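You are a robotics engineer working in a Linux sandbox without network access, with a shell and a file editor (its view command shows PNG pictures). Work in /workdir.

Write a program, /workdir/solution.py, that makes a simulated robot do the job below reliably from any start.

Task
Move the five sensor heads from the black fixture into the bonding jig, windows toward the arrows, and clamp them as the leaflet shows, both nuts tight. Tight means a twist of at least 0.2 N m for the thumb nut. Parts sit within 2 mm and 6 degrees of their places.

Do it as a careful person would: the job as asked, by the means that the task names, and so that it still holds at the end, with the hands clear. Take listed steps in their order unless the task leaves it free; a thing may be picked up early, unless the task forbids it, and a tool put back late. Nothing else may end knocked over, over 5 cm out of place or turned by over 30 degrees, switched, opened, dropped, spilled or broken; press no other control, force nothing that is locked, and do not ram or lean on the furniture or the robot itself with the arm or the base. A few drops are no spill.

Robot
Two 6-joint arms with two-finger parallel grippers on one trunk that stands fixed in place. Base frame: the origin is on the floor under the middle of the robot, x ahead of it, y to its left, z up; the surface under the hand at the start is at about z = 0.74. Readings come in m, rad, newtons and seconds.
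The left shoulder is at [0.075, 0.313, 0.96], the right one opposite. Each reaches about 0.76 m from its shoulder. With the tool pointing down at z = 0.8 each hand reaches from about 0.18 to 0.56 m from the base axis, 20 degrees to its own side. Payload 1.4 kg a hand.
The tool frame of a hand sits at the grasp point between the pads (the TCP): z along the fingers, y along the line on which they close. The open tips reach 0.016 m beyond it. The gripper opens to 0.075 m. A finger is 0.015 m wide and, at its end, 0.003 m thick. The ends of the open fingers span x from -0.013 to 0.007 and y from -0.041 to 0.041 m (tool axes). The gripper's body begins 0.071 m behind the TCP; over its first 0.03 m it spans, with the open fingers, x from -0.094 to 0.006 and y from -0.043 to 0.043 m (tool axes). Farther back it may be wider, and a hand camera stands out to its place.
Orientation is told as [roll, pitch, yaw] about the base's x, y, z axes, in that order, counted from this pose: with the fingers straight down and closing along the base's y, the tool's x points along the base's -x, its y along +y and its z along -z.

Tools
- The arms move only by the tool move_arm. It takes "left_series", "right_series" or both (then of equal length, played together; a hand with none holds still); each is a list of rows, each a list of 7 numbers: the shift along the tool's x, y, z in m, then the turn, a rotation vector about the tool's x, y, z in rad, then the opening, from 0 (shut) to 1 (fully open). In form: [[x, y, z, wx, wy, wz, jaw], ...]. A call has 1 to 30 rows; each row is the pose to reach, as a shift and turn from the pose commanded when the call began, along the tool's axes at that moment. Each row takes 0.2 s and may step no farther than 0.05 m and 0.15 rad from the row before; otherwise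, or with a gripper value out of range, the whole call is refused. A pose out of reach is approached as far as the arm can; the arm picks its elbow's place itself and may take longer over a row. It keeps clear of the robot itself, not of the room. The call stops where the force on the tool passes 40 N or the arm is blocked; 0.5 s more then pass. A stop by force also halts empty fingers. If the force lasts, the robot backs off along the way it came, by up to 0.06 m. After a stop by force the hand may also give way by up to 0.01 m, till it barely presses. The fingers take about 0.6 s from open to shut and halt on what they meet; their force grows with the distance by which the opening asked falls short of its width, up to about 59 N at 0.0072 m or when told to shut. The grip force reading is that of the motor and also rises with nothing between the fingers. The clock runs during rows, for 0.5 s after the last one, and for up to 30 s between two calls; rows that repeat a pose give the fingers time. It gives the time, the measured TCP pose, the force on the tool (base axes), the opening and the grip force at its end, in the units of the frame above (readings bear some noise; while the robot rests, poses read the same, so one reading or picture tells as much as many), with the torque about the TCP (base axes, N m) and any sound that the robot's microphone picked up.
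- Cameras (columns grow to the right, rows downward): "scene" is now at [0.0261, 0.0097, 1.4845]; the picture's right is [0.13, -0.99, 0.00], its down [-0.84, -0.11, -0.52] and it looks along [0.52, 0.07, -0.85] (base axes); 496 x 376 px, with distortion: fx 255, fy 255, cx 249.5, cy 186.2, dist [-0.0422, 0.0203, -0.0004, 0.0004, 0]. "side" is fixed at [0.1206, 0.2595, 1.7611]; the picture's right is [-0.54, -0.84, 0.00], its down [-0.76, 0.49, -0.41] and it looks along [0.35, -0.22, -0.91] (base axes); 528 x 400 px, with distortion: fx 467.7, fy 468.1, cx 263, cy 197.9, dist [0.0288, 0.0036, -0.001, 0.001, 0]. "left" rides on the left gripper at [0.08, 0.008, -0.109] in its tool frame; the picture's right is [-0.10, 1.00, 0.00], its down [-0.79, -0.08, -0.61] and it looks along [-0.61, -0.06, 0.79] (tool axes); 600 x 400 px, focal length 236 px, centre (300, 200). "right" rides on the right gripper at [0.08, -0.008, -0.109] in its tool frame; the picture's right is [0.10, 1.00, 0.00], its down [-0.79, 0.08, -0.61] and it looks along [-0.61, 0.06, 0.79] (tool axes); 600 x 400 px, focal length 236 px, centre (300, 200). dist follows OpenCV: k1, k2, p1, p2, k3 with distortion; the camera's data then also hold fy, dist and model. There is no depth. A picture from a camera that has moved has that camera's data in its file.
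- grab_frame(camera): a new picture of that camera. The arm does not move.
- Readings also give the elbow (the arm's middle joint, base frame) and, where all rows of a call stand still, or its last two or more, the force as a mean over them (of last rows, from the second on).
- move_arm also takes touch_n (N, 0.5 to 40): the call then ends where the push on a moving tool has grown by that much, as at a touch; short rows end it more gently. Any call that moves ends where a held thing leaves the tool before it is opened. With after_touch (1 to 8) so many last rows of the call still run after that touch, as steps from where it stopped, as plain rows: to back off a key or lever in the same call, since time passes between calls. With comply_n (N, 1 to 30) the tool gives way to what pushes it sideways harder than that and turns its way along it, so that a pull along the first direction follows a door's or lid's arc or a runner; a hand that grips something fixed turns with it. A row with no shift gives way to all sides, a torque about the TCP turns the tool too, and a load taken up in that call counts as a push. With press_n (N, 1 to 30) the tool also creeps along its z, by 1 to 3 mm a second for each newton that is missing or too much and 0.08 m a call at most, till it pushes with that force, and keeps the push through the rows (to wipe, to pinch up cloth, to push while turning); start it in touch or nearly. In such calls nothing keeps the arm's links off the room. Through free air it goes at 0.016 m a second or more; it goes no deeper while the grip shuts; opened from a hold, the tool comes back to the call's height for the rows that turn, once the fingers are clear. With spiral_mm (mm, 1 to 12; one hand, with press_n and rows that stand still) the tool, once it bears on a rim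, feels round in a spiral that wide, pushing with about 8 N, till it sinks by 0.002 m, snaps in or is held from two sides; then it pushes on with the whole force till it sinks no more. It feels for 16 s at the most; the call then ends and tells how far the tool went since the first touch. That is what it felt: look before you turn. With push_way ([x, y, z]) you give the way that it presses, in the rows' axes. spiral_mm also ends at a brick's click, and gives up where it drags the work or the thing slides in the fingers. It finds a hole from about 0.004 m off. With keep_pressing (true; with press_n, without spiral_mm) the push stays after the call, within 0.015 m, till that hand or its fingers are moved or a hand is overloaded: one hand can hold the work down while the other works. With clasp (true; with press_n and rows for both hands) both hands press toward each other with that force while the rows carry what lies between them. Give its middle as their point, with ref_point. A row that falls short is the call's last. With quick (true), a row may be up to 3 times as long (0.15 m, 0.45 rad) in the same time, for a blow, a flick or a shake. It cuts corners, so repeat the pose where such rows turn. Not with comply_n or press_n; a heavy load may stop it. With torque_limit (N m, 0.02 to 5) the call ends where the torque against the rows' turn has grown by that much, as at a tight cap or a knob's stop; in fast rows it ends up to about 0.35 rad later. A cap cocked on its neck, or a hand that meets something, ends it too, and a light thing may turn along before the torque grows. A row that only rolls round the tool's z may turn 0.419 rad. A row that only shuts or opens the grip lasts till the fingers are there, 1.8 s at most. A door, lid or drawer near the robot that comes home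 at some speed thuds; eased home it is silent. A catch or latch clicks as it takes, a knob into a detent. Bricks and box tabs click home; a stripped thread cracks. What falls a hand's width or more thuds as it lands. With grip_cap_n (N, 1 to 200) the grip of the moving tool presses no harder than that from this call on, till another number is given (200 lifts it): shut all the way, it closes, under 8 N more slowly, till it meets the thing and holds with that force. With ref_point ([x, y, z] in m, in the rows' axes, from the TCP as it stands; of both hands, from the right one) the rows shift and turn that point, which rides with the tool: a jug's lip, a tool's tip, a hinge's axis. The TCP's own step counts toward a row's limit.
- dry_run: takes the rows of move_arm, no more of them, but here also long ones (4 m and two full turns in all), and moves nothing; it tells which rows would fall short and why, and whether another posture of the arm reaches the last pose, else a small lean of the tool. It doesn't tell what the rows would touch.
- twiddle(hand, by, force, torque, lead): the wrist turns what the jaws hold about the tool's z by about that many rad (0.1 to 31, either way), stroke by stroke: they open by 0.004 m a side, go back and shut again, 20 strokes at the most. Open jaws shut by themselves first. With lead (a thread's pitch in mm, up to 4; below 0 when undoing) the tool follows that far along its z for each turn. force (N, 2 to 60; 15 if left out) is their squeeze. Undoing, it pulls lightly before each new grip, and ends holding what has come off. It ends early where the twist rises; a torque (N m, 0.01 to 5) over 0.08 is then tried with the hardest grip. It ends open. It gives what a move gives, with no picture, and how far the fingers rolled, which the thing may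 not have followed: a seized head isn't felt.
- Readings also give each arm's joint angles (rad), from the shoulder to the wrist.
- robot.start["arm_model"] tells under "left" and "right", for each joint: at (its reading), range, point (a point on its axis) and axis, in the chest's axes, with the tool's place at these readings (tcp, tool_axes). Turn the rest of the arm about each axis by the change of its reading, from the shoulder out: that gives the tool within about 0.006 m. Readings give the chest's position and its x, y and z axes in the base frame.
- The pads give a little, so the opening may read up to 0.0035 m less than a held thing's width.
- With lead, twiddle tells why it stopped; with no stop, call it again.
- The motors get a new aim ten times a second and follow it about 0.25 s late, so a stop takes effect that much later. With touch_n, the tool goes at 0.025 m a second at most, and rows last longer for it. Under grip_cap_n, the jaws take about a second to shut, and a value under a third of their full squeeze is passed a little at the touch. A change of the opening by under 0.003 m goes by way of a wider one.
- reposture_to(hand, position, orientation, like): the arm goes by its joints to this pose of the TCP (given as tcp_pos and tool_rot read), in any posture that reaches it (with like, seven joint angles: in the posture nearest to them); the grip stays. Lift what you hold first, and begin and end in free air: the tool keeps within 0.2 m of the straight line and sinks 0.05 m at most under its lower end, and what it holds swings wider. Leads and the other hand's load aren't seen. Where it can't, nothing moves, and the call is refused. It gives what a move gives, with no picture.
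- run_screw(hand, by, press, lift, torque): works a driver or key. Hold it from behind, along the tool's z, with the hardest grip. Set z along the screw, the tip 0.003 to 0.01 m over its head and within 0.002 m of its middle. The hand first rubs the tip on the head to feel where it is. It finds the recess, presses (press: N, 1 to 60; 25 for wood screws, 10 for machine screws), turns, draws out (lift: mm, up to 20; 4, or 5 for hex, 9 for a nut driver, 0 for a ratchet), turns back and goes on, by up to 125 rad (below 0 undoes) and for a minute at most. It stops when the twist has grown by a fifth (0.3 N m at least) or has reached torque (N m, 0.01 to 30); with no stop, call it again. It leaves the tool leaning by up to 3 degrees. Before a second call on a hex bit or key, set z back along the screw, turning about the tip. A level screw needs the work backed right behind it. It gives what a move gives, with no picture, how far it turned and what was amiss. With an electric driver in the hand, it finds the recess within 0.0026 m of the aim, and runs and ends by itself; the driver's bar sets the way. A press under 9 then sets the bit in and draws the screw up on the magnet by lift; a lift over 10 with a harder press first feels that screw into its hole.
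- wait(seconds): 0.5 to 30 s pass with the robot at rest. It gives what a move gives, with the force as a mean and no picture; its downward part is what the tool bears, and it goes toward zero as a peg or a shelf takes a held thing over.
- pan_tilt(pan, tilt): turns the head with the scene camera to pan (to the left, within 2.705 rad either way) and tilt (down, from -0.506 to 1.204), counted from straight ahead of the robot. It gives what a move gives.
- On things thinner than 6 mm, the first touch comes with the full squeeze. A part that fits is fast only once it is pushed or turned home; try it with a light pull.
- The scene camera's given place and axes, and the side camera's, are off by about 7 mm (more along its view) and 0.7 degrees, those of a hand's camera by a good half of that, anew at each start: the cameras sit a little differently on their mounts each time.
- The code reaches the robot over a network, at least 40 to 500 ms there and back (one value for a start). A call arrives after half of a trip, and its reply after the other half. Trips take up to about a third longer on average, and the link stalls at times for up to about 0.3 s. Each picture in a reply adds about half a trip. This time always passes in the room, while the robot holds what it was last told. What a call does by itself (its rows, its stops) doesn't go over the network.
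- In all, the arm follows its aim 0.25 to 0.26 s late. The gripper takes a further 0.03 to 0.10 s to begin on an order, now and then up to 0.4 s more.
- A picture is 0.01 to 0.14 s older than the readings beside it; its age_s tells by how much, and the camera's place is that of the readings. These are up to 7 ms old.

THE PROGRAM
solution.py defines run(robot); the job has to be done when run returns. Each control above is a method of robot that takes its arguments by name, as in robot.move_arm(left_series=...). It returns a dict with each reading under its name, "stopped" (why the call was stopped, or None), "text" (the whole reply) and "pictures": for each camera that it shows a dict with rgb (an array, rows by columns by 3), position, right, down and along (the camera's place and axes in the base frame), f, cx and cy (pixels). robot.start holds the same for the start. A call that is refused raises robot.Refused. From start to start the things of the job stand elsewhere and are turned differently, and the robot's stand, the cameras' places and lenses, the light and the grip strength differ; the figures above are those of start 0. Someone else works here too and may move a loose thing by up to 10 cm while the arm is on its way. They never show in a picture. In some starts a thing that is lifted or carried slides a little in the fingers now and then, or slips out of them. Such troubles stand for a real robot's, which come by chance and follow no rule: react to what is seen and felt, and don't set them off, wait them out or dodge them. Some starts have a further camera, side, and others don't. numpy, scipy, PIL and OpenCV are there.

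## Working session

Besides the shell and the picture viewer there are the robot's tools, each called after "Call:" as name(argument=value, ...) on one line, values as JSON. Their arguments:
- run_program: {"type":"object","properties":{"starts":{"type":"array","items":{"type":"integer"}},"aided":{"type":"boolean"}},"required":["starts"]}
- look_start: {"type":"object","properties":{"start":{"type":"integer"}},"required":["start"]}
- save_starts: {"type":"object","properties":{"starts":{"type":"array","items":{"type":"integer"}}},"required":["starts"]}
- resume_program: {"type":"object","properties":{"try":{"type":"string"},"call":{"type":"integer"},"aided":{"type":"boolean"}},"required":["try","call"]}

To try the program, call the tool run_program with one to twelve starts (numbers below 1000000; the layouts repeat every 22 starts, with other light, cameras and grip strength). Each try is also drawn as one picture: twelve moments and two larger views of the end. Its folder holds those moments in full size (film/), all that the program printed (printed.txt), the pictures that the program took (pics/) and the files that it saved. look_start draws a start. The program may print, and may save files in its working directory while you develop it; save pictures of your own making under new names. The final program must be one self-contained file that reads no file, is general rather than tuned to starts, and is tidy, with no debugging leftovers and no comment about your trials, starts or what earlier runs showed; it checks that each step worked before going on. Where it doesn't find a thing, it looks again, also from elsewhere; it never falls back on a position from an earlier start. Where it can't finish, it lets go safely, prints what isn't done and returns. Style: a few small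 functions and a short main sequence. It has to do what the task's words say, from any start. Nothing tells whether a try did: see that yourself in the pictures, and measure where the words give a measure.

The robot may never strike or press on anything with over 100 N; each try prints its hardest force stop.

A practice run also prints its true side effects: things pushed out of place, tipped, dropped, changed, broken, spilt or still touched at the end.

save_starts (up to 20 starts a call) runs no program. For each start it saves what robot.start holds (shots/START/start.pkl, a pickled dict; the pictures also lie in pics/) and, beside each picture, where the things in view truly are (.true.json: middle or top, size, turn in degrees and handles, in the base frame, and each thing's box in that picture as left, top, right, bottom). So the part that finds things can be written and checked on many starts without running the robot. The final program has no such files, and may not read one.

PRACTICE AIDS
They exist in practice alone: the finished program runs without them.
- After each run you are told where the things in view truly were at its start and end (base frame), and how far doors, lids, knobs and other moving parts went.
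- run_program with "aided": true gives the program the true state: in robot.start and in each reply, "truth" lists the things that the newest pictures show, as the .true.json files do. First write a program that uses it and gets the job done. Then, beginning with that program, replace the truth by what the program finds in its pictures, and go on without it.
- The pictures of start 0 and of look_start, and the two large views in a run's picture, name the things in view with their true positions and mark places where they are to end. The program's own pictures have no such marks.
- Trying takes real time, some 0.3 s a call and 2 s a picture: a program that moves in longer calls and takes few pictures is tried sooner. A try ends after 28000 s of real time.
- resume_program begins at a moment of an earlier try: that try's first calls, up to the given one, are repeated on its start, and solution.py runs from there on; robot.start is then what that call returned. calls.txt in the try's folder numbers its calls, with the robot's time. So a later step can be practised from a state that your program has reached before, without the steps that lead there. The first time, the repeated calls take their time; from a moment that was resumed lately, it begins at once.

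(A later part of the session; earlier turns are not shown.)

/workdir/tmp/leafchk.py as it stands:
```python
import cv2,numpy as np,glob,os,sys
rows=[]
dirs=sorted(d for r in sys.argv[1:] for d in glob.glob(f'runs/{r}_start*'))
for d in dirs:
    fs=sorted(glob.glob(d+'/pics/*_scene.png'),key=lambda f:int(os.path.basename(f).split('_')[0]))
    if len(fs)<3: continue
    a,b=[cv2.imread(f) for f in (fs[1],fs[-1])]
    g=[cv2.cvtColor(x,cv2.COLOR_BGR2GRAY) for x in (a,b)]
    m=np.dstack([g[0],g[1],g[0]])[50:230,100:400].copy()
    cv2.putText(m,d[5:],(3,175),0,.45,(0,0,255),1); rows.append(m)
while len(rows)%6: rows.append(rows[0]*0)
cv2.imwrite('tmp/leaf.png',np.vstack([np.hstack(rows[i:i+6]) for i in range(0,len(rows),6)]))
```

Call:
run_program(starts=[219,241,220,221,222,223,224,225,226,227,228,229])

```text
start 219: the program ran to its end; ended at 2023 s after 987 calls; force stops 0; side effects: none; picture: runs/063_start219/film.png
truly, at the start (base frame, m): sensor head middle [0.52, 0.413, 0.779], turned -90.0 degrees; pressure pad middle [0.39, 0.041, 0.745], turned -79.0 degrees; sensor head middle [0.52, 0.374, 0.779], turned -90.0 degrees; pressure pad middle [0.35, -0.308, 0.745], turned -68.0 degrees; sensor head middle [0.52, 0.335, 0.779], turned -90.0 degrees; pressure pad middle [0.504, -0.251, 0.749], turned -156.0 degrees; sensor head middle [0.52, 0.296, 0.779], turned -90.0 degrees; pressure pad middle [0.407, -0.377, 0.745], turned 51.0 degrees; sensor head middle [0.52, 0.257, 0.779], turned -90.0 degrees; pressure pad middle [0.35, -0.37, 0.745], turned -83.0 degrees; clamp bar middle [0.607, 0.102, 0.745], turned -94.0 degrees; thumb nut middle [0.721, -0.189, 0.747], turned -104.0 degrees; thumb nut middle [0.298, -0.022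, 0.747], turned -160.0 degrees; kitting tray middle [0.532, -0.281, 0.744], turned -90.0 degrees
truly, at the end (base frame, m): sensor head middle [0.5, 0.122, 0.761], turned 0.0 degrees; pressure pad middle [0.5, -0.022, 0.767], turned 180.0 degrees; sensor head middle [0.5, 0.086, 0.761], turned 0.0 degrees; pressure pad middle [0.5, 0.05, 0.767], turned 0.0 degrees; sensor head middle [0.5, 0.05, 0.761], turned 0.0 degrees; pressure pad middle [0.5, 0.014, 0.767], turned 180.0 degrees; sensor head middle [0.5, 0.014, 0.761], turned 0.0 degrees; pressure pad middle [0.5, 0.122, 0.767], turned 0.0 degrees; sensor head middle [0.5, -0.022, 0.761], turned 0.0 degrees; pressure pad middle [0.5, 0.086, 0.767], turned -1.0 degrees; clamp bar middle [0.5, 0.051, 0.779], turned -90.0 degrees; thumb nut middle [0.5, 0.158, 0.791], turned -40.0 degrees; thumb nut middle [0.5, -0.058, 0.791], turned 115.0 degrees
Setback: the pressure pad is not where it was.
Done: five sensor heads are clamped in the jig, and both nuts are tight.

start 241: the program ran to its end; ended at 2320 s after 1128 calls; force stops 0; side effects: none; picture: runs/063_start241/film.png
truly, at the start (base frame, m): sensor head middle [0.52, 0.413, 0.779], turned -90.0 degrees; pressure pad middle [0.39, 0.041, 0.745], turned -79.0 degrees; sensor head middle [0.52, 0.374, 0.779], turned -90.0 degrees; pressure pad middle [0.35, -0.308, 0.745], turned -68.0 degrees; sensor head middle [0.52, 0.335, 0.779], turned -90.0 degrees; pressure pad middle [0.504, -0.251, 0.749], turned -156.0 degrees; sensor head middle [0.52, 0.296, 0.779], turned -90.0 degrees; pressure pad middle [0.407, -0.377, 0.745], turned 51.0 degrees; sensor head middle [0.52, 0.257, 0.779], turned -90.0 degrees;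 pressure pad middle [0.35, -0.37, 0.745], turned -83.0 degrees; clamp bar middle [0.607, 0.102, 0.745], turned -94.0 degrees; thumb nut middle [0.721, -0.189, 0.747], turned -104.0 degrees; thumb nut middle [0.298, -0.022, 0.747], turned -160.0 degrees; kitting tray middle [0.532, -0.281, 0.744], turned -90.0 degrees
truly, at the end (base frame, m): pressure pad middle [0.5, -0.021, 0.767], turned 180.0 degrees; pressure pad middle [0.5, 0.014, 0.767], turned 0.0 degrees; sensor head middle [0.5, 0.05, 0.761], turned 0.0 degrees; pressure pad middle [0.5, 0.05, 0.767], turned 180.0 degrees; sensor head middle [0.5, 0.014, 0.761], turned 0.0 degrees; pressure pad middle [0.5, 0.122, 0.767], turned 0.0 degrees; sensor head middle [0.5, -0.022, 0.761], turned 0.0 degrees; pressure pad middle [0.5, 0.086, 0.767], turned 0.0 degrees; clamp bar middle [0.5, 0.05, 0.779], turned -90.0 degrees; thumb nut middle [0.5, 0.158, 0.791], turned 35.0 degrees; thumb nut middle [0.5, -0.058, 0.791], turned 134.0 degrees
Setback: the pressure pad is not where it was.
Setback: the right arm stopped: stopped in row 11 (right hand): the held thing left the tool; the commanded pose is now the measured one.
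Setback: the left arm stopped: stopped in row 9 (left hand): the held thing left the tool; the commanded pose is now the measured one.
Done: five sensor heads are clamped in the jig, and both nuts are tight.

start 220: the program ran to its end; ended at 2273 s after 962 calls; force stops 0; side effects: none; picture: runs/063_start220/film.png
truly, at the start (base frame, m): sensor head middle [0.52, 0.363, 0.779], turned -90.0 degrees; pressure pad middle [0.369, -0.23, 0.745], turned -71.0 degrees; sensor head middle [0.52, 0.324, 0.779], turned -90.0 degrees; pressure pad middle [0.394, -0.082, 0.745], turned 91.0 degrees; sensor head middle [0.52, 0.285, 0.779], turned -90.0 degrees; pressure pad middle [0.405, 0.021, 0.745], turned -106.0 degrees; sensor head middle [0.52, 0.246, 0.779], turned -90.0 degrees; pressure pad middle [0.658, -0.19, 0.745], turned 4.0 degrees; sensor head middle [0.52, 0.207, 0.779], turned -90.0 degrees; pressure pad middle [0.402, -0.14, 0.745], turned -145.0 degrees; clamp bar middle [0.625, 0.263, 0.745], turned 75.0 degrees; thumb nut middle [0.638, 0.033, 0.747], turned 29.0 degrees; thumb nut middle [0.406, -0.027, 0.747], turned -137.0 degrees; kitting tray middle [0.505, -0.305, 0.744], turned -90.0 degrees
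truly, at the end (base frame, m): sensor head middle [0.5, 0.072, 0.761], turned 0.0 degrees; pressure pad middle [0.5, 0.036, 0.767], turned 0.0 degrees; sensor head middle [0.5, 0.036, 0.761], turned 0.0 degrees; pressure pad middle [0.5, -0.072, 0.767], turned 0.0 degrees; sensor head middle [0.5, 0.0, 0.761], turned 0.0 degrees; pressure pad middle [0.5, -0.036, 0.767], turned 180.0 degrees; sensor head middle [0.5, -0.036, 0.761], turned 0.0 degrees; pressure pad middle [0.5, 0.072, 0.767], turned 0.0 degrees; sensor head middle [0.5, -0.072, 0.761], turned 0.0 degrees; pressure pad middle [0.5, 0.0, 0.767], turned -180.0 degrees; clamp bar middle [0.5, 0.0, 0.779], turned -90.0 degrees; thumb nut middle [0.5, 0.108, 0.791], turned -32.0 degrees; thumb nut middle [0.5, -0.108, 0.791], turned 166.0 degrees
Done: five sensor heads are clamped in the jig, and both nuts are tight.

start 221: the program ran to its end; ended at 2242 s after 1098 calls; force stops 0; side effects: none; picture: runs/063_start221/film.png
truly, at the start (base frame, m): sensor head middle [0.57, 0.363, 0.779], turned -90.0 degrees; pressure pad middle [0.44, 0.002, 0.745], turned -19.0 degrees; sensor head middle [0.57, 0.324, 0.779], turned -90.0 degrees; pressure pad middle [0.704, -0.029, 0.745], turned -81.0 degrees; sensor head middle [0.57, 0.285, 0.779], turned -90.0 degrees; pressure pad middle [0.461, -0.247, 0.745], turned 63.0 degrees; sensor head middle [0.57, 0.246, 0.779], turned -90.0 degrees; pressure pad middle [0.545, -0.223, 0.749], turned 83.0 degrees; sensor head middle [0.57, 0.207, 0.779], turned -90.0 degrees; pressure pad middle [0.56, -0.366, 0.749], turned -46.0 degrees; clamp bar middle [0.648, 0.038, 0.745], turned -85.0 degrees; thumb nut middle [0.661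, -0.126, 0.747], turned 128.0 degrees; thumb nut middle [0.384, -0.114, 0.747], turned -159.0 degrees; kitting tray middle [0.575, -0.321, 0.744], turned -92.0 degrees
truly, at the end (base frame, m): sensor head middle [0.55, 0.072, 0.761], turned 0.0 degrees; pressure pad middle [0.55, -0.072, 0.767], turned 0.0 degrees; sensor head middle [0.55, 0.036, 0.761], turned 0.0 degrees; pressure pad middle [0.55, -0.036, 0.767], turned 0.0 degrees; sensor head middle [0.55, 0.0, 0.761], turned 0.0 degrees; pressure pad middle [0.55, 0.037, 0.767], turned 0.0 degrees; sensor head middle [0.55, -0.036, 0.761], turned 0.0 degrees; pressure pad middle [0.55, 0.0, 0.767], turned 0.0 degrees; sensor head middle [0.55, -0.072, 0.761], turned 0.0 degrees; pressure pad middle [0.55, 0.073, 0.767], turned 0.0 degrees; clamp bar middle [0.549, 0.0, 0.779], turned -90.0 degrees; thumb nut middle [0.55, 0.108, 0.791], turned 144.0 degrees; thumb nut middle [0.55, -0.108, 0.791], turned 155.0 degrees
Done: five sensor heads are clamped in the jig, and both nuts are tight.

start 222: the program ran to its end; ended at 2255 s after 1035 calls; force stops 0; side effects: none; picture: runs/063_start222/film.png
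truly, at the start (base frame, m): sensor head middle [0.52, 0.463, 0.779], turned -90.0 degrees; pressure pad middle [0.265, -0.097, 0.745], turned 159.0 degrees; sensor head middle [0.52, 0.424, 0.779], turned -90.0 degrees; pressure pad middle [0.62, 0.082, 0.745], turned -101.0 degrees; sensor head middle [0.52, 0.385, 0.779], turned -90.0 degrees; pressure pad middle [0.583, -0.045, 0.745], turned 147.0 degrees; sensor head middle [0.52, 0.346, 0.779], turned -90.0 degrees; pressure pad middle [0.635, -0.007, 0.745], turned 130.0 degrees; sensor head middle [0.52, 0.307, 0.779], turned -90.0 degrees; pressure pad middle [0.312, -0.001, 0.745], turned -102.0 degrees; clamp bar middle [0.364, 0.323, 0.745], turned -92.0 degrees; thumb nut middle [0.673, -0.181, 0.747], turned -60.0 degrees; thumb nut middle [0.34, 0.086, 0.747], turned 134.0 degrees; kitting tray middle [0.505, -0.205, 0.744], turned -90.0 degrees
truly, at the end (base frame, m): sensor head middle [0.5, 0.172, 0.761], turned 0.0 degrees; pressure pad middle [0.5, 0.172, 0.767], turned -180.0 degrees; sensor head middle [0.5, 0.136, 0.761], turned 0.0 degrees; pressure pad middle [0.5, 0.1, 0.767], turned -180.0 degrees; sensor head middle [0.5, 0.1, 0.761], turned 0.0 degrees; pressure pad middle [0.5, 0.136, 0.767], turned -180.0 degrees; sensor head middle [0.5, 0.064, 0.761], turned 0.0 degrees; pressure pad middle [0.5, 0.028, 0.767], turned -180.0 degrees; sensor head middle [0.5, 0.028, 0.761], turned 0.0 degrees; pressure pad middle [0.5, 0.064, 0.767], turned 0.0 degrees; clamp bar middle [0.5, 0.1, 0.779], turned 90.0 degrees; thumb nut middle [0.5, 0.208, 0.791], turned -28.0 degrees; thumb nut middle [0.5, -0.008, 0.791], turned 113.0 degrees
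Setback: the pressure pad is not where it was.
Done: five sensor heads are clamped in the jig, and both nuts are tight.

start 223: the program ran to its end; ended at 2265 s after 1034 calls; force stops 0; side effects: none; picture: runs/063_start223/film.png
truly, at the start (base frame, m): sensor head middle [0.52, 0.363, 0.779], turned -90.0 degrees; pressure pad middle [0.376, -0.001, 0.745], turned 119.0 degrees; sensor head middle [0.52, 0.324, 0.779], turned -90.0 degrees; pressure pad middle [0.686, -0.162, 0.745], turned -143.0 degrees; sensor head middle [0.52, 0.285, 0.779], turned -90.0 degrees; pressure pad middle [0.319, -0.207, 0.745], turned 70.0 degrees; sensor head middle [0.52, 0.246, 0.779], turned -90.0 degrees; pressure pad middle [0.644, -0.191, 0.745], turned -83.0 degrees; sensor head middle [0.529, 0.174, 0.757], turned -177.0 degrees; pressure pad middle [0.348, -0.116, 0.745], turned 149.0 degrees; clamp bar middle [0.593, -0.035, 0.745], turned -83.0 degrees; thumb nut middle [0.452, -0.261, 0.751], turned 59.0 degrees; thumb nut middle [0.526, -0.461, 0.747], turned -22.0 degrees; kitting tray middle [0.505, -0.305, 0.744], turned -90.0 degrees; leaflet middle [0.734, 0.104, 0.873], turned -91.0 degrees
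truly, at the end (base frame, m): sensor head middle [0.5, 0.072, 0.761], turned 0.0 degrees; pressure pad middle [0.5, -0.036, 0.767], turned 0.0 degrees; sensor head middle [0.5, 0.036, 0.761], turned 0.0 degrees; pressure pad middle [0.5, -0.072, 0.767], turned 180.0 degrees; sensor head middle [0.5, 0.0, 0.761], turned 0.0 degrees; pressure pad middle [0.5, 0.037, 0.767], turned 0.0 degrees; sensor head middle [0.5, -0.036, 0.761], turned 0.0 degrees; pressure pad middle [0.5, 0.073, 0.767], turned 0.0 degrees; sensor head middle [0.5, -0.072, 0.761], turned 0.0 degrees; pressure pad middle [0.5, 0.0, 0.767], turned -180.0 degrees; clamp bar middle [0.499, 0.001, 0.779], turned -90.0 degrees; thumb nut middle [0.5, -0.108, 0.791], turned 47.0 degrees; thumb nut middle [0.5, 0.108, 0.791], turned 20.0 degrees
Setback: the fingers did not shut on the sensor head.
Done: five sensor heads are clamped in the jig, and both nuts are tight.

start 224: the program ran to its end; ended at 1702 s after 670 calls; force stops 0; side effects: none; picture: runs/063_start224/film.png
truly, at the start (base frame, m): sensor head middle [0.52, 0.513, 0.779], turned -90.0 degrees; pressure pad middle [0.694, -0.198, 0.745], turned -131.0 degrees; sensor head middle [0.52, 0.474, 0.779], turned -90.0 degrees; pressure pad middle [0.403, 0.237, 0.745], turned 153.0 degrees; sensor head middle [0.52, 0.435, 0.779], turned -90.0 degrees; pressure pad middle [0.485, -0.132, 0.749], turned -157.0 degrees; sensor head middle [0.52, 0.396, 0.779], turned -90.0 degrees; pressure pad middle [0.462, -0.097, 0.749], turned -75.0 degrees; sensor head middle [0.52, 0.357, 0.779], turned -90.0 degrees; pressure pad middle [0.423, -0.06, 0.749], turned -151.0 degrees; clamp bar middle [0.579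, 0.062, 0.745], turned -91.0 degrees; thumb nut middle [0.411, -0.013, 0.751], turned 110.0 degrees; thumb nut middle [0.355, -0.04, 0.751], turned 137.0 degrees; kitting tray middle [0.387, -0.073, 0.744], turned -57.0 degrees
truly, at the end (base frame, m): sensor head middle [0.52, 0.513, 0.779], turned -90.0 degrees; pressure pad middle [0.372, 0.113, 0.745], turned -90.0 degrees; sensor head middle [0.5, 0.186, 0.761], turned 0.0 degrees; pressure pad middle [0.403, 0.237, 0.745], turned 153.0 degrees; sensor head middle [0.5, 0.15, 0.761], turned 0.0 degrees; pressure pad middle [0.485, -0.132, 0.749], turned -157.0 degrees; sensor head middle [0.5, 0.114, 0.761], turned 0.0 degrees; pressure pad middle [0.462, -0.097, 0.749], turned -75.0 degrees; sensor head middle [0.5, 0.078, 0.761], turned 0.0 degrees; pressure pad middle [0.423, -0.06, 0.749], turned -151.0 degrees; clamp bar middle [0.307, 0.187, 0.745], turned -90.0 degrees; thumb nut middle [0.411, -0.013, 0.751], turned 110.0 degrees; thumb nut middle [0.355, -0.04, 0.751], turned 137.0 degrees
Setback: the sensor head is not where it was.
Setback: the sensor head is not where it was.
Setback: the sensor head is not where it was.
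Setback: the sensor head is not where it was.
Setback: the sensor head is not where it was.
Setback: the sensor head is not where it was.
Setback: the sensor head is not where it was.
Setback: the sensor head is not where it was.
Setback: the sensor head is not where it was.
Not done (no sensor head comes to its seat): 1 x sensor head not in place; 5 x pressure pad not in place; 1 x clamp bar not in place; 2 x thumb nut not in place; the nuts are not both tight.

start 225: the program ran to its end; ended at 2053 s after 957 calls; force stops 0; side effects: none; picture: runs/063_start225/film.png
truly, at the start (base frame, m): sensor head middle [0.52, 0.413, 0.779], turned -90.0 degrees; pressure pad middle [0.59, -0.432, 0.745], turned 108.0 degrees; sensor head middle [0.52, 0.374, 0.779], turned -90.0 degrees; pressure pad middle [0.404, 0.148, 0.745], turned 165.0 degrees; sensor head middle [0.52, 0.335, 0.779], turned -90.0 degrees; pressure pad middle [0.276, -0.274, 0.745], turned -132.0 degrees; sensor head middle [0.52, 0.296, 0.779], turned -90.0 degrees; pressure pad middle [0.385, -0.034, 0.745], turned -1.0 degrees; sensor head middle [0.52, 0.257, 0.779], turned -90.0 degrees; pressure pad middle [0.357, -0.348, 0.745], turned 132.0 degrees; clamp bar middle [0.623, 0.184, 0.745], turned -64.0 degrees; thumb nut middle [0.636, -0.109, 0.747], turned 93.0 degrees; thumb nut middle [0.564, -0.213, 0.751], turned -51.0 degrees; kitting tray middle [0.505, -0.255, 0.744], turned -90.0 degrees
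truly, at the end (base frame, m): sensor head middle [0.5, 0.122, 0.761], turned 0.0 degrees; pressure pad middle [0.5, 0.122, 0.767], turned 180.0 degrees; sensor head middle [0.5, 0.086, 0.761], turned 0.0 degrees; pressure pad middle [0.5, 0.014, 0.767], turned -180.0 degrees; sensor head middle [0.5, 0.05, 0.761], turned 0.0 degrees; pressure pad middle [0.5, 0.05, 0.767], turned -180.0 degrees; sensor head middle [0.5, 0.014, 0.761], turned 0.0 degrees; pressure pad middle [0.5, -0.022, 0.767], turned 0.0 degrees; sensor head middle [0.5, -0.022, 0.761], turned 0.0 degrees; pressure pad middle [0.5, 0.086, 0.767], turned 180.0 degrees; clamp bar middle [0.499, 0.049, 0.779], turned -90.0 degrees; thumb nut middle [0.5, 0.158, 0.791], turned 121.0 degrees; thumb nut middle [0.5, -0.058, 0.791], turned -62.0 degrees
Done: five sensor heads are clamped in the jig, and both nuts are tight.

start 226: the program ran to its end; ended at 2200 s after 973 calls; force stops 0; side effects: none; picture: runs/063_start226/film.png
truly, at the start (base frame, m): sensor head middle [0.52, 0.413, 0.779], turned -90.0 degrees; pressure pad middle [0.396, -0.339, 0.745], turned -31.0 degrees; sensor head middle [0.52, 0.374, 0.779], turned -90.0 degrees; pressure pad middle [0.61, -0.174, 0.749], turned 152.0 degrees; sensor head middle [0.52, 0.335, 0.779], turned -90.0 degrees; pressure pad middle [0.47, -0.326, 0.749], turned -136.0 degrees; sensor head middle [0.52, 0.296, 0.779], turned -90.0 degrees; pressure pad middle [0.391, 0.021, 0.745], turned -77.0 degrees; sensor head middle [0.52, 0.257, 0.779], turned -90.0 degrees; pressure pad middle [0.396, -0.46, 0.745], turned -18.0 degrees; clamp bar middle [0.675, 0.332, 0.745], turned 29.0 degrees; thumb nut middle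 [0.621, -0.036, 0.747], turned 123.0 degrees; thumb nut middle [0.298, -0.077, 0.747], turned -16.0 degrees; kitting tray middle [0.523, -0.25, 0.744], turned -112.0 degrees
truly, at the end (base frame, m): sensor head middle [0.5, 0.122, 0.761], turned 0.0 degrees; pressure pad middle [0.5, 0.086, 0.767], turned 0.0 degrees; sensor head middle [0.5, 0.086, 0.761], turned 0.0 degrees; pressure pad middle [0.5, 0.014, 0.767], turned -180.0 degrees; sensor head middle [0.5, 0.05, 0.761], turned 0.0 degrees; pressure pad middle [0.5, 0.05, 0.767], turned 180.0 degrees; sensor head middle [0.5, 0.014, 0.761], turned 0.0 degrees; pressure pad middle [0.5, -0.022, 0.767], turned -180.0 degrees; sensor head middle [0.5, -0.022, 0.761], turned 0.0 degrees; pressure pad middle [0.5, 0.122, 0.767], turned 180.0 degrees; clamp bar middle [0.5, 0.051, 0.779], turned -90.0 degrees; thumb nut middle [0.5, 0.158, 0.791], turned 138.0 degrees; thumb nut middle [0.5, -0.058, 0.791], turned -76.0 degrees
Done: five sensor heads are clamped in the jig, and both nuts are tight.

start 227: the program ran to its end; ended at 2279 s after 998 calls; force stops 0; side effects: none; picture: runs/063_start227/film.png
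truly, at the start (base frame, m): sensor head middle [0.52, 0.313, 0.779], turned -90.0 degrees; pressure pad middle [0.434, -0.109, 0.745], turned 44.0 degrees; sensor head middle [0.52, 0.274, 0.779], turned -90.0 degrees; pressure pad middle [0.617, -0.183, 0.745], turned -133.0 degrees; sensor head middle [0.52, 0.235, 0.779], turned -90.0 degrees; pressure pad middle [0.382, -0.075, 0.745], turned 116.0 degrees; sensor head middle [0.52, 0.196, 0.779], turned -90.0 degrees; pressure pad middle [0.289, -0.415, 0.745], turned 41.0 degrees; sensor head middle [0.52, 0.157, 0.779], turned -90.0 degrees; pressure pad middle [0.599, -0.258, 0.745], turned 25.0 degrees; clamp bar middle [0.336, -0.134, 0.745], turned -89.0 degrees; thumb nut middle [0.645, -0.127, 0.747], turned -20.0 degrees; thumb nut middle [0.459, -0.303, 0.751], turned -61.0 degrees; kitting tray middle [0.505, -0.355, 0.744], turned -90.0 degrees
truly, at the end (base frame, m): sensor head middle [0.5, 0.022, 0.761], turned 0.0 degrees; pressure pad middle [0.5, -0.121, 0.767], turned 0.0 degrees; sensor head middle [0.5, -0.014, 0.761], turned 0.0 degrees; pressure pad middle [0.5, -0.05, 0.767], turned -180.0 degrees; sensor head middle [0.5, -0.05, 0.761], turned 0.0 degrees; pressure pad middle [0.5, -0.085, 0.767], turned 0.0 degrees; sensor head middle [0.5, -0.086, 0.761], turned 0.0 degrees; pressure pad middle [0.5, 0.023, 0.767], turned 0.0 degrees; sensor head middle [0.5, -0.122, 0.761], turned 0.0 degrees; pressure pad middle [0.5, -0.014, 0.767], turned 0.0 degrees; clamp bar middle [0.499, -0.05, 0.779], turned -90.0 degrees; thumb nut middle [0.5, 0.058, 0.791], turned -19.0 degrees; thumb nut middle [0.5, -0.158, 0.791], turned -81.0 degrees; kitting tray middle [0.505, -0.355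, 0.744], turned -90.0 degrees
Done: five sensor heads are clamped in the jig, and both nuts are tight.

start 228: the program ran to its end; ended at 2335 s after 1186 calls; force stops 0; side effects: none; picture: runs/063_start228/film.png
truly, at the start (base frame, m): sensor head middle [0.57, 0.363, 0.779], turned -90.0 degrees; pressure pad middle [0.454, 0.044, 0.745], turned 177.0 degrees; sensor head middle [0.57, 0.324, 0.779], turned -90.0 degrees; pressure pad middle [0.45, -0.073, 0.745], turned 167.0 degrees; sensor head middle [0.57, 0.285, 0.779], turned -90.0 degrees; pressure pad middle [0.707, -0.119, 0.745], turned 0.0 degrees; sensor head middle [0.57, 0.246, 0.779], turned -90.0 degrees; pressure pad middle [0.374, -0.405, 0.745], turned 7.0 degrees; sensor head middle [0.57, 0.207, 0.779], turned -90.0 degrees; pressure pad middle [0.388, -0.151, 0.745], turned 178.0 degrees; clamp bar middle [0.632, 0.133, 0.745], turned -93.0 degrees; thumb nut middle [0.711, -0.218, 0.747], turned -130.0 degrees; kitting tray middle [0.554, -0.278, 0.744], turned -93.0 degrees
truly, at the end (base frame, m): sensor head middle [0.55, 0.072, 0.761], turned 0.0 degrees; pressure pad middle [0.55, -0.036, 0.767], turned -180.0 degrees; sensor head middle [0.55, 0.036, 0.761], turned 0.0 degrees; pressure pad middle [0.55, -0.072, 0.767], turned -180.0 degrees; sensor head middle [0.55, 0.0, 0.761], turned 0.0 degrees; pressure pad middle [0.55, 0.0, 0.767], turned 0.0 degrees; sensor head middle [0.55, -0.036, 0.761], turned 0.0 degrees; pressure pad middle [0.55, 0.072, 0.767], turned 0.0 degrees; sensor head middle [0.55, -0.072, 0.761], turned 0.0 degrees; pressure pad middle [0.55, 0.036, 0.767], turned 180.0 degrees; clamp bar middle [0.55, 0.0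, 0.779], turned -90.0 degrees; thumb nut middle [0.55, 0.108, 0.791], turned 73.0 degrees; thumb nut middle [0.55, -0.108, 0.791], turned -151.0 degrees
Done: five sensor heads are clamped in the jig, and both nuts are tight.

start 229: the program ran to its end; ended at 2244 s after 1018 calls; force stops 0; side effects: none; picture: runs/063_start229/film.png
truly, at the start (base frame, m): sensor head middle [0.52, 0.413, 0.779], turned -90.0 degrees; pressure pad middle [0.597, 0.031, 0.745], turned 116.0 degrees; sensor head middle [0.52, 0.374, 0.779], turned -90.0 degrees; pressure pad middle [0.317, -0.273, 0.745], turned 116.0 degrees; sensor head middle [0.52, 0.335, 0.779], turned -90.0 degrees; pressure pad middle [0.619, -0.059, 0.745], turned 92.0 degrees; sensor head middle [0.52, 0.296, 0.779], turned -90.0 degrees; pressure pad middle [0.496, -0.206, 0.749], turned -166.0 degrees; sensor head middle [0.52, 0.257, 0.779], turned -90.0 degrees; pressure pad middle [0.575, -0.356, 0.749], turned -158.0 degrees; clamp bar middle [0.382, 0.133, 0.745], turned 85.0 degrees; thumb nut middle [0.527, -0.425, 0.749], turned 71.0 degrees; thumb nut middle [0.512, -0.254, 0.751], turned 34.0 degrees; kitting tray middle [0.517, -0.292, 0.744], turned -84.0 degrees
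truly, at the end (base frame, m): sensor head middle [0.5, 0.122, 0.761], turned 0.0 degrees; pressure pad middle [0.5, -0.022, 0.767], turned 180.0 degrees; sensor head middle [0.5, 0.086, 0.761], turned 0.0 degrees; pressure pad middle [0.5, 0.086, 0.767], turned -180.0 degrees; sensor head middle [0.5, 0.05, 0.761], turned 0.0 degrees; pressure pad middle [0.5, 0.015, 0.767], turned 180.0 degrees; sensor head middle [0.5, 0.014, 0.761], turned 0.0 degrees; pressure pad middle [0.5, 0.05, 0.767], turned -180.0 degrees; sensor head middle [0.5, -0.022, 0.761], turned 0.0 degrees; pressure pad middle [0.5, 0.122, 0.767], turned 180.0 degrees; clamp bar middle [0.5, 0.05, 0.779], turned 90.0 degrees; thumb nut middle [0.5, 0.158, 0.791], turned 110.0 degrees; thumb nut middle [0.5, -0.058, 0.791], turned 38.0 degrees
Done: five sensor heads are clamped in the jig, and both nuts are tight.
```

```bash
cd /workdir && python3 tmp/leafchk.py 063; ls runs/063_start224/pics | grep png | sort -n | tail -150 | tr '\n' ' '
```

```text
354_left.png 356_left.png 358_left.png 360_left.png 362_left.png 365_left.png 367_left.png 370_scene.png 371_scene.png 373_left.png 375_left.png 377_left.png 379_left.png 381_left.png 383_left.png 389_right.png 393_left.png 397_right.png 399_right.png 404_left.png 406_left.png 408_left.png 410_left.png 412_left.png 414_left.png 416_left.png 418_left.png 422_scene.png 423_scene.png 425_left.png 427_left.png 430_left.png 432_left.png 434_left.png 436_left.png 439_left.png 444_right.png 449_left.png 453_right.png 455_right.png 459_left.png 461_left.png 463_left.png 465_left.png 467_left.png 470_left.png 472_left.png 474_left.png 477_scene.png 478_scene.png 480_left.png 482_left.png 484_left.png 486_left.png 488_left.png 490_left.png 495_right.png 499_left.png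 503_right.png 505_right.png 509_left.png 511_left.png 514_left.png 516_left.png 518_left.png 520_left.png 522_left.png 524_left.png 527_scene.png 528_scene.png 530_left.png 532_left.png 535_left.png 537_left.png 539_left.png 541_left.png 546_right.png 550_left.png 554_right.png 556_right.png 560_left.png 562_left.png 564_left.png 566_left.png 568_left.png 571_left.png 573_left.png 575_left.png 578_scene.png 579_scene.png 581_left.png 583_left.png 585_left.png 587_left.png 589_left.png 591_left.png 593_left.png 599_right.png 603_left.png 607_right.png 609_right.png 613_left.png 615_left.png 617_left.png 619_left.png 621_left.png 623_left.png 626_left.png 628_left.png 631_scene.png 632_scene.png 634_left.png 636_left.png 639_left.png 641_left.png 643_left.png 645_left.png 647_left.png 652_right.png 656_left.png 660_right.png 662_right.png 666_left.png 668_left.png 670_left.png 672_left.png 674_left.png 676_left.png 678_left.png 680_left.png 683_scene.png 684_scene.png 686_left.png 688_left.png 691_left.png 693_left.png 695_left.png 697_left.png 701_right.png 703_right.png 705_right.png 709_left.png 712_left.png 714_left.png 716_left.png 718_left.png 720_left.png 722_left.png 724_left.png 727_scene.png 
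```

View /workdir/tmp/leaf.png

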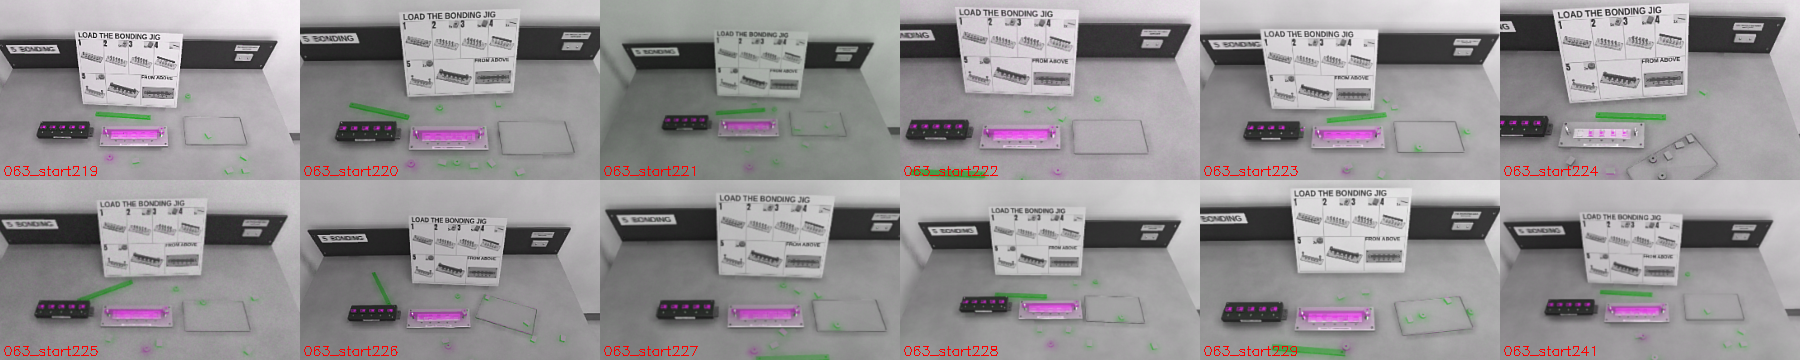

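```bash
cd /workdir && ls runs/063_start224/pics | grep png | sort -n | sed -n '75,115p' | tr '\n' ' '; cat > tmp/m224.py <<'E'
import cv2,numpy as np,sys
P='runs/063_start224/pics/'
ims=[]
for n in sys.argv[1:]:
    a=cv2.resize(cv2.imread(P+n+'.png'),(600,400)); cv2.putText(a,n,(5,20),0,.6,(0,0,255),2); ims.append(a)
while len(ims)%3: ims.append(ims[0]*0)
cv2.imwrite('tmp/m224.png',np.vstack([np.hstack(ims[i:i+3]) for i in range(0,len(ims),3)]))
E
python3 tmp/m224.py 371_scene 373_left 375_left 377_left 379_left 381_left 383_left 393_left 404_left 406_left 408_left 410_left; sed -n 1,54p src/e_survey.py
```

```text
246_left.png 249_left.png 251_left.png 253_left.png 256_left.png 258_left.png 261_left.png 265_left.png 267_left.png 270_scene.png 272_left.png 274_left.png 278_left.png 280_left.png 282_left.png 284_left.png 286_left.png 291_right.png 295_left.png 300_right.png 302_right.png 306_left.png 308_left.png 311_left.png 313_left.png 315_left.png 317_left.png 319_left.png 321_left.png 325_scene.png 326_scene.png 328_left.png 330_left.png 332_left.png 335_left.png 337_left.png 339_left.png 343_right.png 345_right.png 347_right.png 352_left.png # ---------------------------------------------------------------- finding things on the table

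CELL = 2 * MM


class Thing:
    """A part, the pose it was last seen in, whether that is rough, and the number of the seat that it sits in."""

    def __init__(self, kind, T, rough=True):
        self.kind, self.pose, self.rough, self.seat = kind, T, rough, None

    def body(self):
        length, width, height = self.kind.size
        if self.kind.round or (self.rough and self.kind.upright is not BAR):
            radius = (length if self.kind.round else np.hypot(length, width)) / 2 + self.rough * 2 * MM
            return apply(self.pose, [(x, y, z) for x, y in circle(radius, n=12) for z in (0, height)])
        return apply(self.pose, block(length + self.rough * 6 * MM, width + self.rough * 6 * MM, 0, height))


class TopView:
    """A picture laid flat on the table, and how much warmer, greener and lighter than the table each place is."""

    def __init__(self, picture):
        self.picture = picture
        x, y = np.meshgrid(np.arange(-.32, .36, CELL), np.arange(-.72, .66, CELL), indexing="ij")
        self.places = np.dstack([x, y, 0 * x])
        px, self.shown = picture.project(self.places)
        for planes in picture.screens:
            self.shown[self.shown] = ~hidden(planes, picture.camera[:3, 3], self.places[self.shown], 6 * MM)
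        shade = np.log(picture.colours(px) + 12)
        middle = shade[self.shown & (np.abs(x) < .2) & (np.abs(y) < .45)]
        shade = shade - np.median(middle[middle @ BLUER >= np.percentile(middle @ BLUER, 40)], 0)
        self.warm, self.green, self.light = (cv2.blur(shade @ tint, (2, 2)) for tint in (-BLUER, GREENER, BRIGHTER))
        self.grey = (self.warm > .15) & (self.warm < .55) & (np.abs(self.green) < .07) & (self.light > -.55)

    def patches(self, mask, height, closing=1, opening=3):
        """The pose, length, width and cells of each patch of a mask, taken to lie at some height."""
        mask = (mask & self.shown).astype(np.uint8)
        for operation, size in (cv2.MORPH_CLOSE, closing), (cv2.MORPH_OPEN, opening):
            mask = cv2.morphologyEx(mask, operation, np.ones((size, size)))
        count, labels = cv2.connectedComponents(mask)
        for cells in (labels == k for k in range(1, count)):
            (x, y), sides, angle = cv2.minAreaRect(self.raised(self.places[cells], height)[:, :2].astype(np.float32))
            yield flat(x, y, height, (angle + 90 * (sides[0] < sides[1])) * DEG), max(sides), min(sides), cells

    def raised(self, places, height):
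        eye = self.picture.camera[:3, 3]
        return eye + (places - eye) * (height - eye[2]) / (places[..., 2:] - eye[2])

    def oblongs(self, mask, height, length, width):
        """The poses of the patches that have about this size, the likeliest first."""
        found = [(abs(np.log(a / length)) + abs(np.log(b / width)), T) for T, a, b, _ in self.patches(mask, height, 5, 5)]
        return [T for miss, T in sorted(found, key=lambda item: item[0]) if miss < .6]
```

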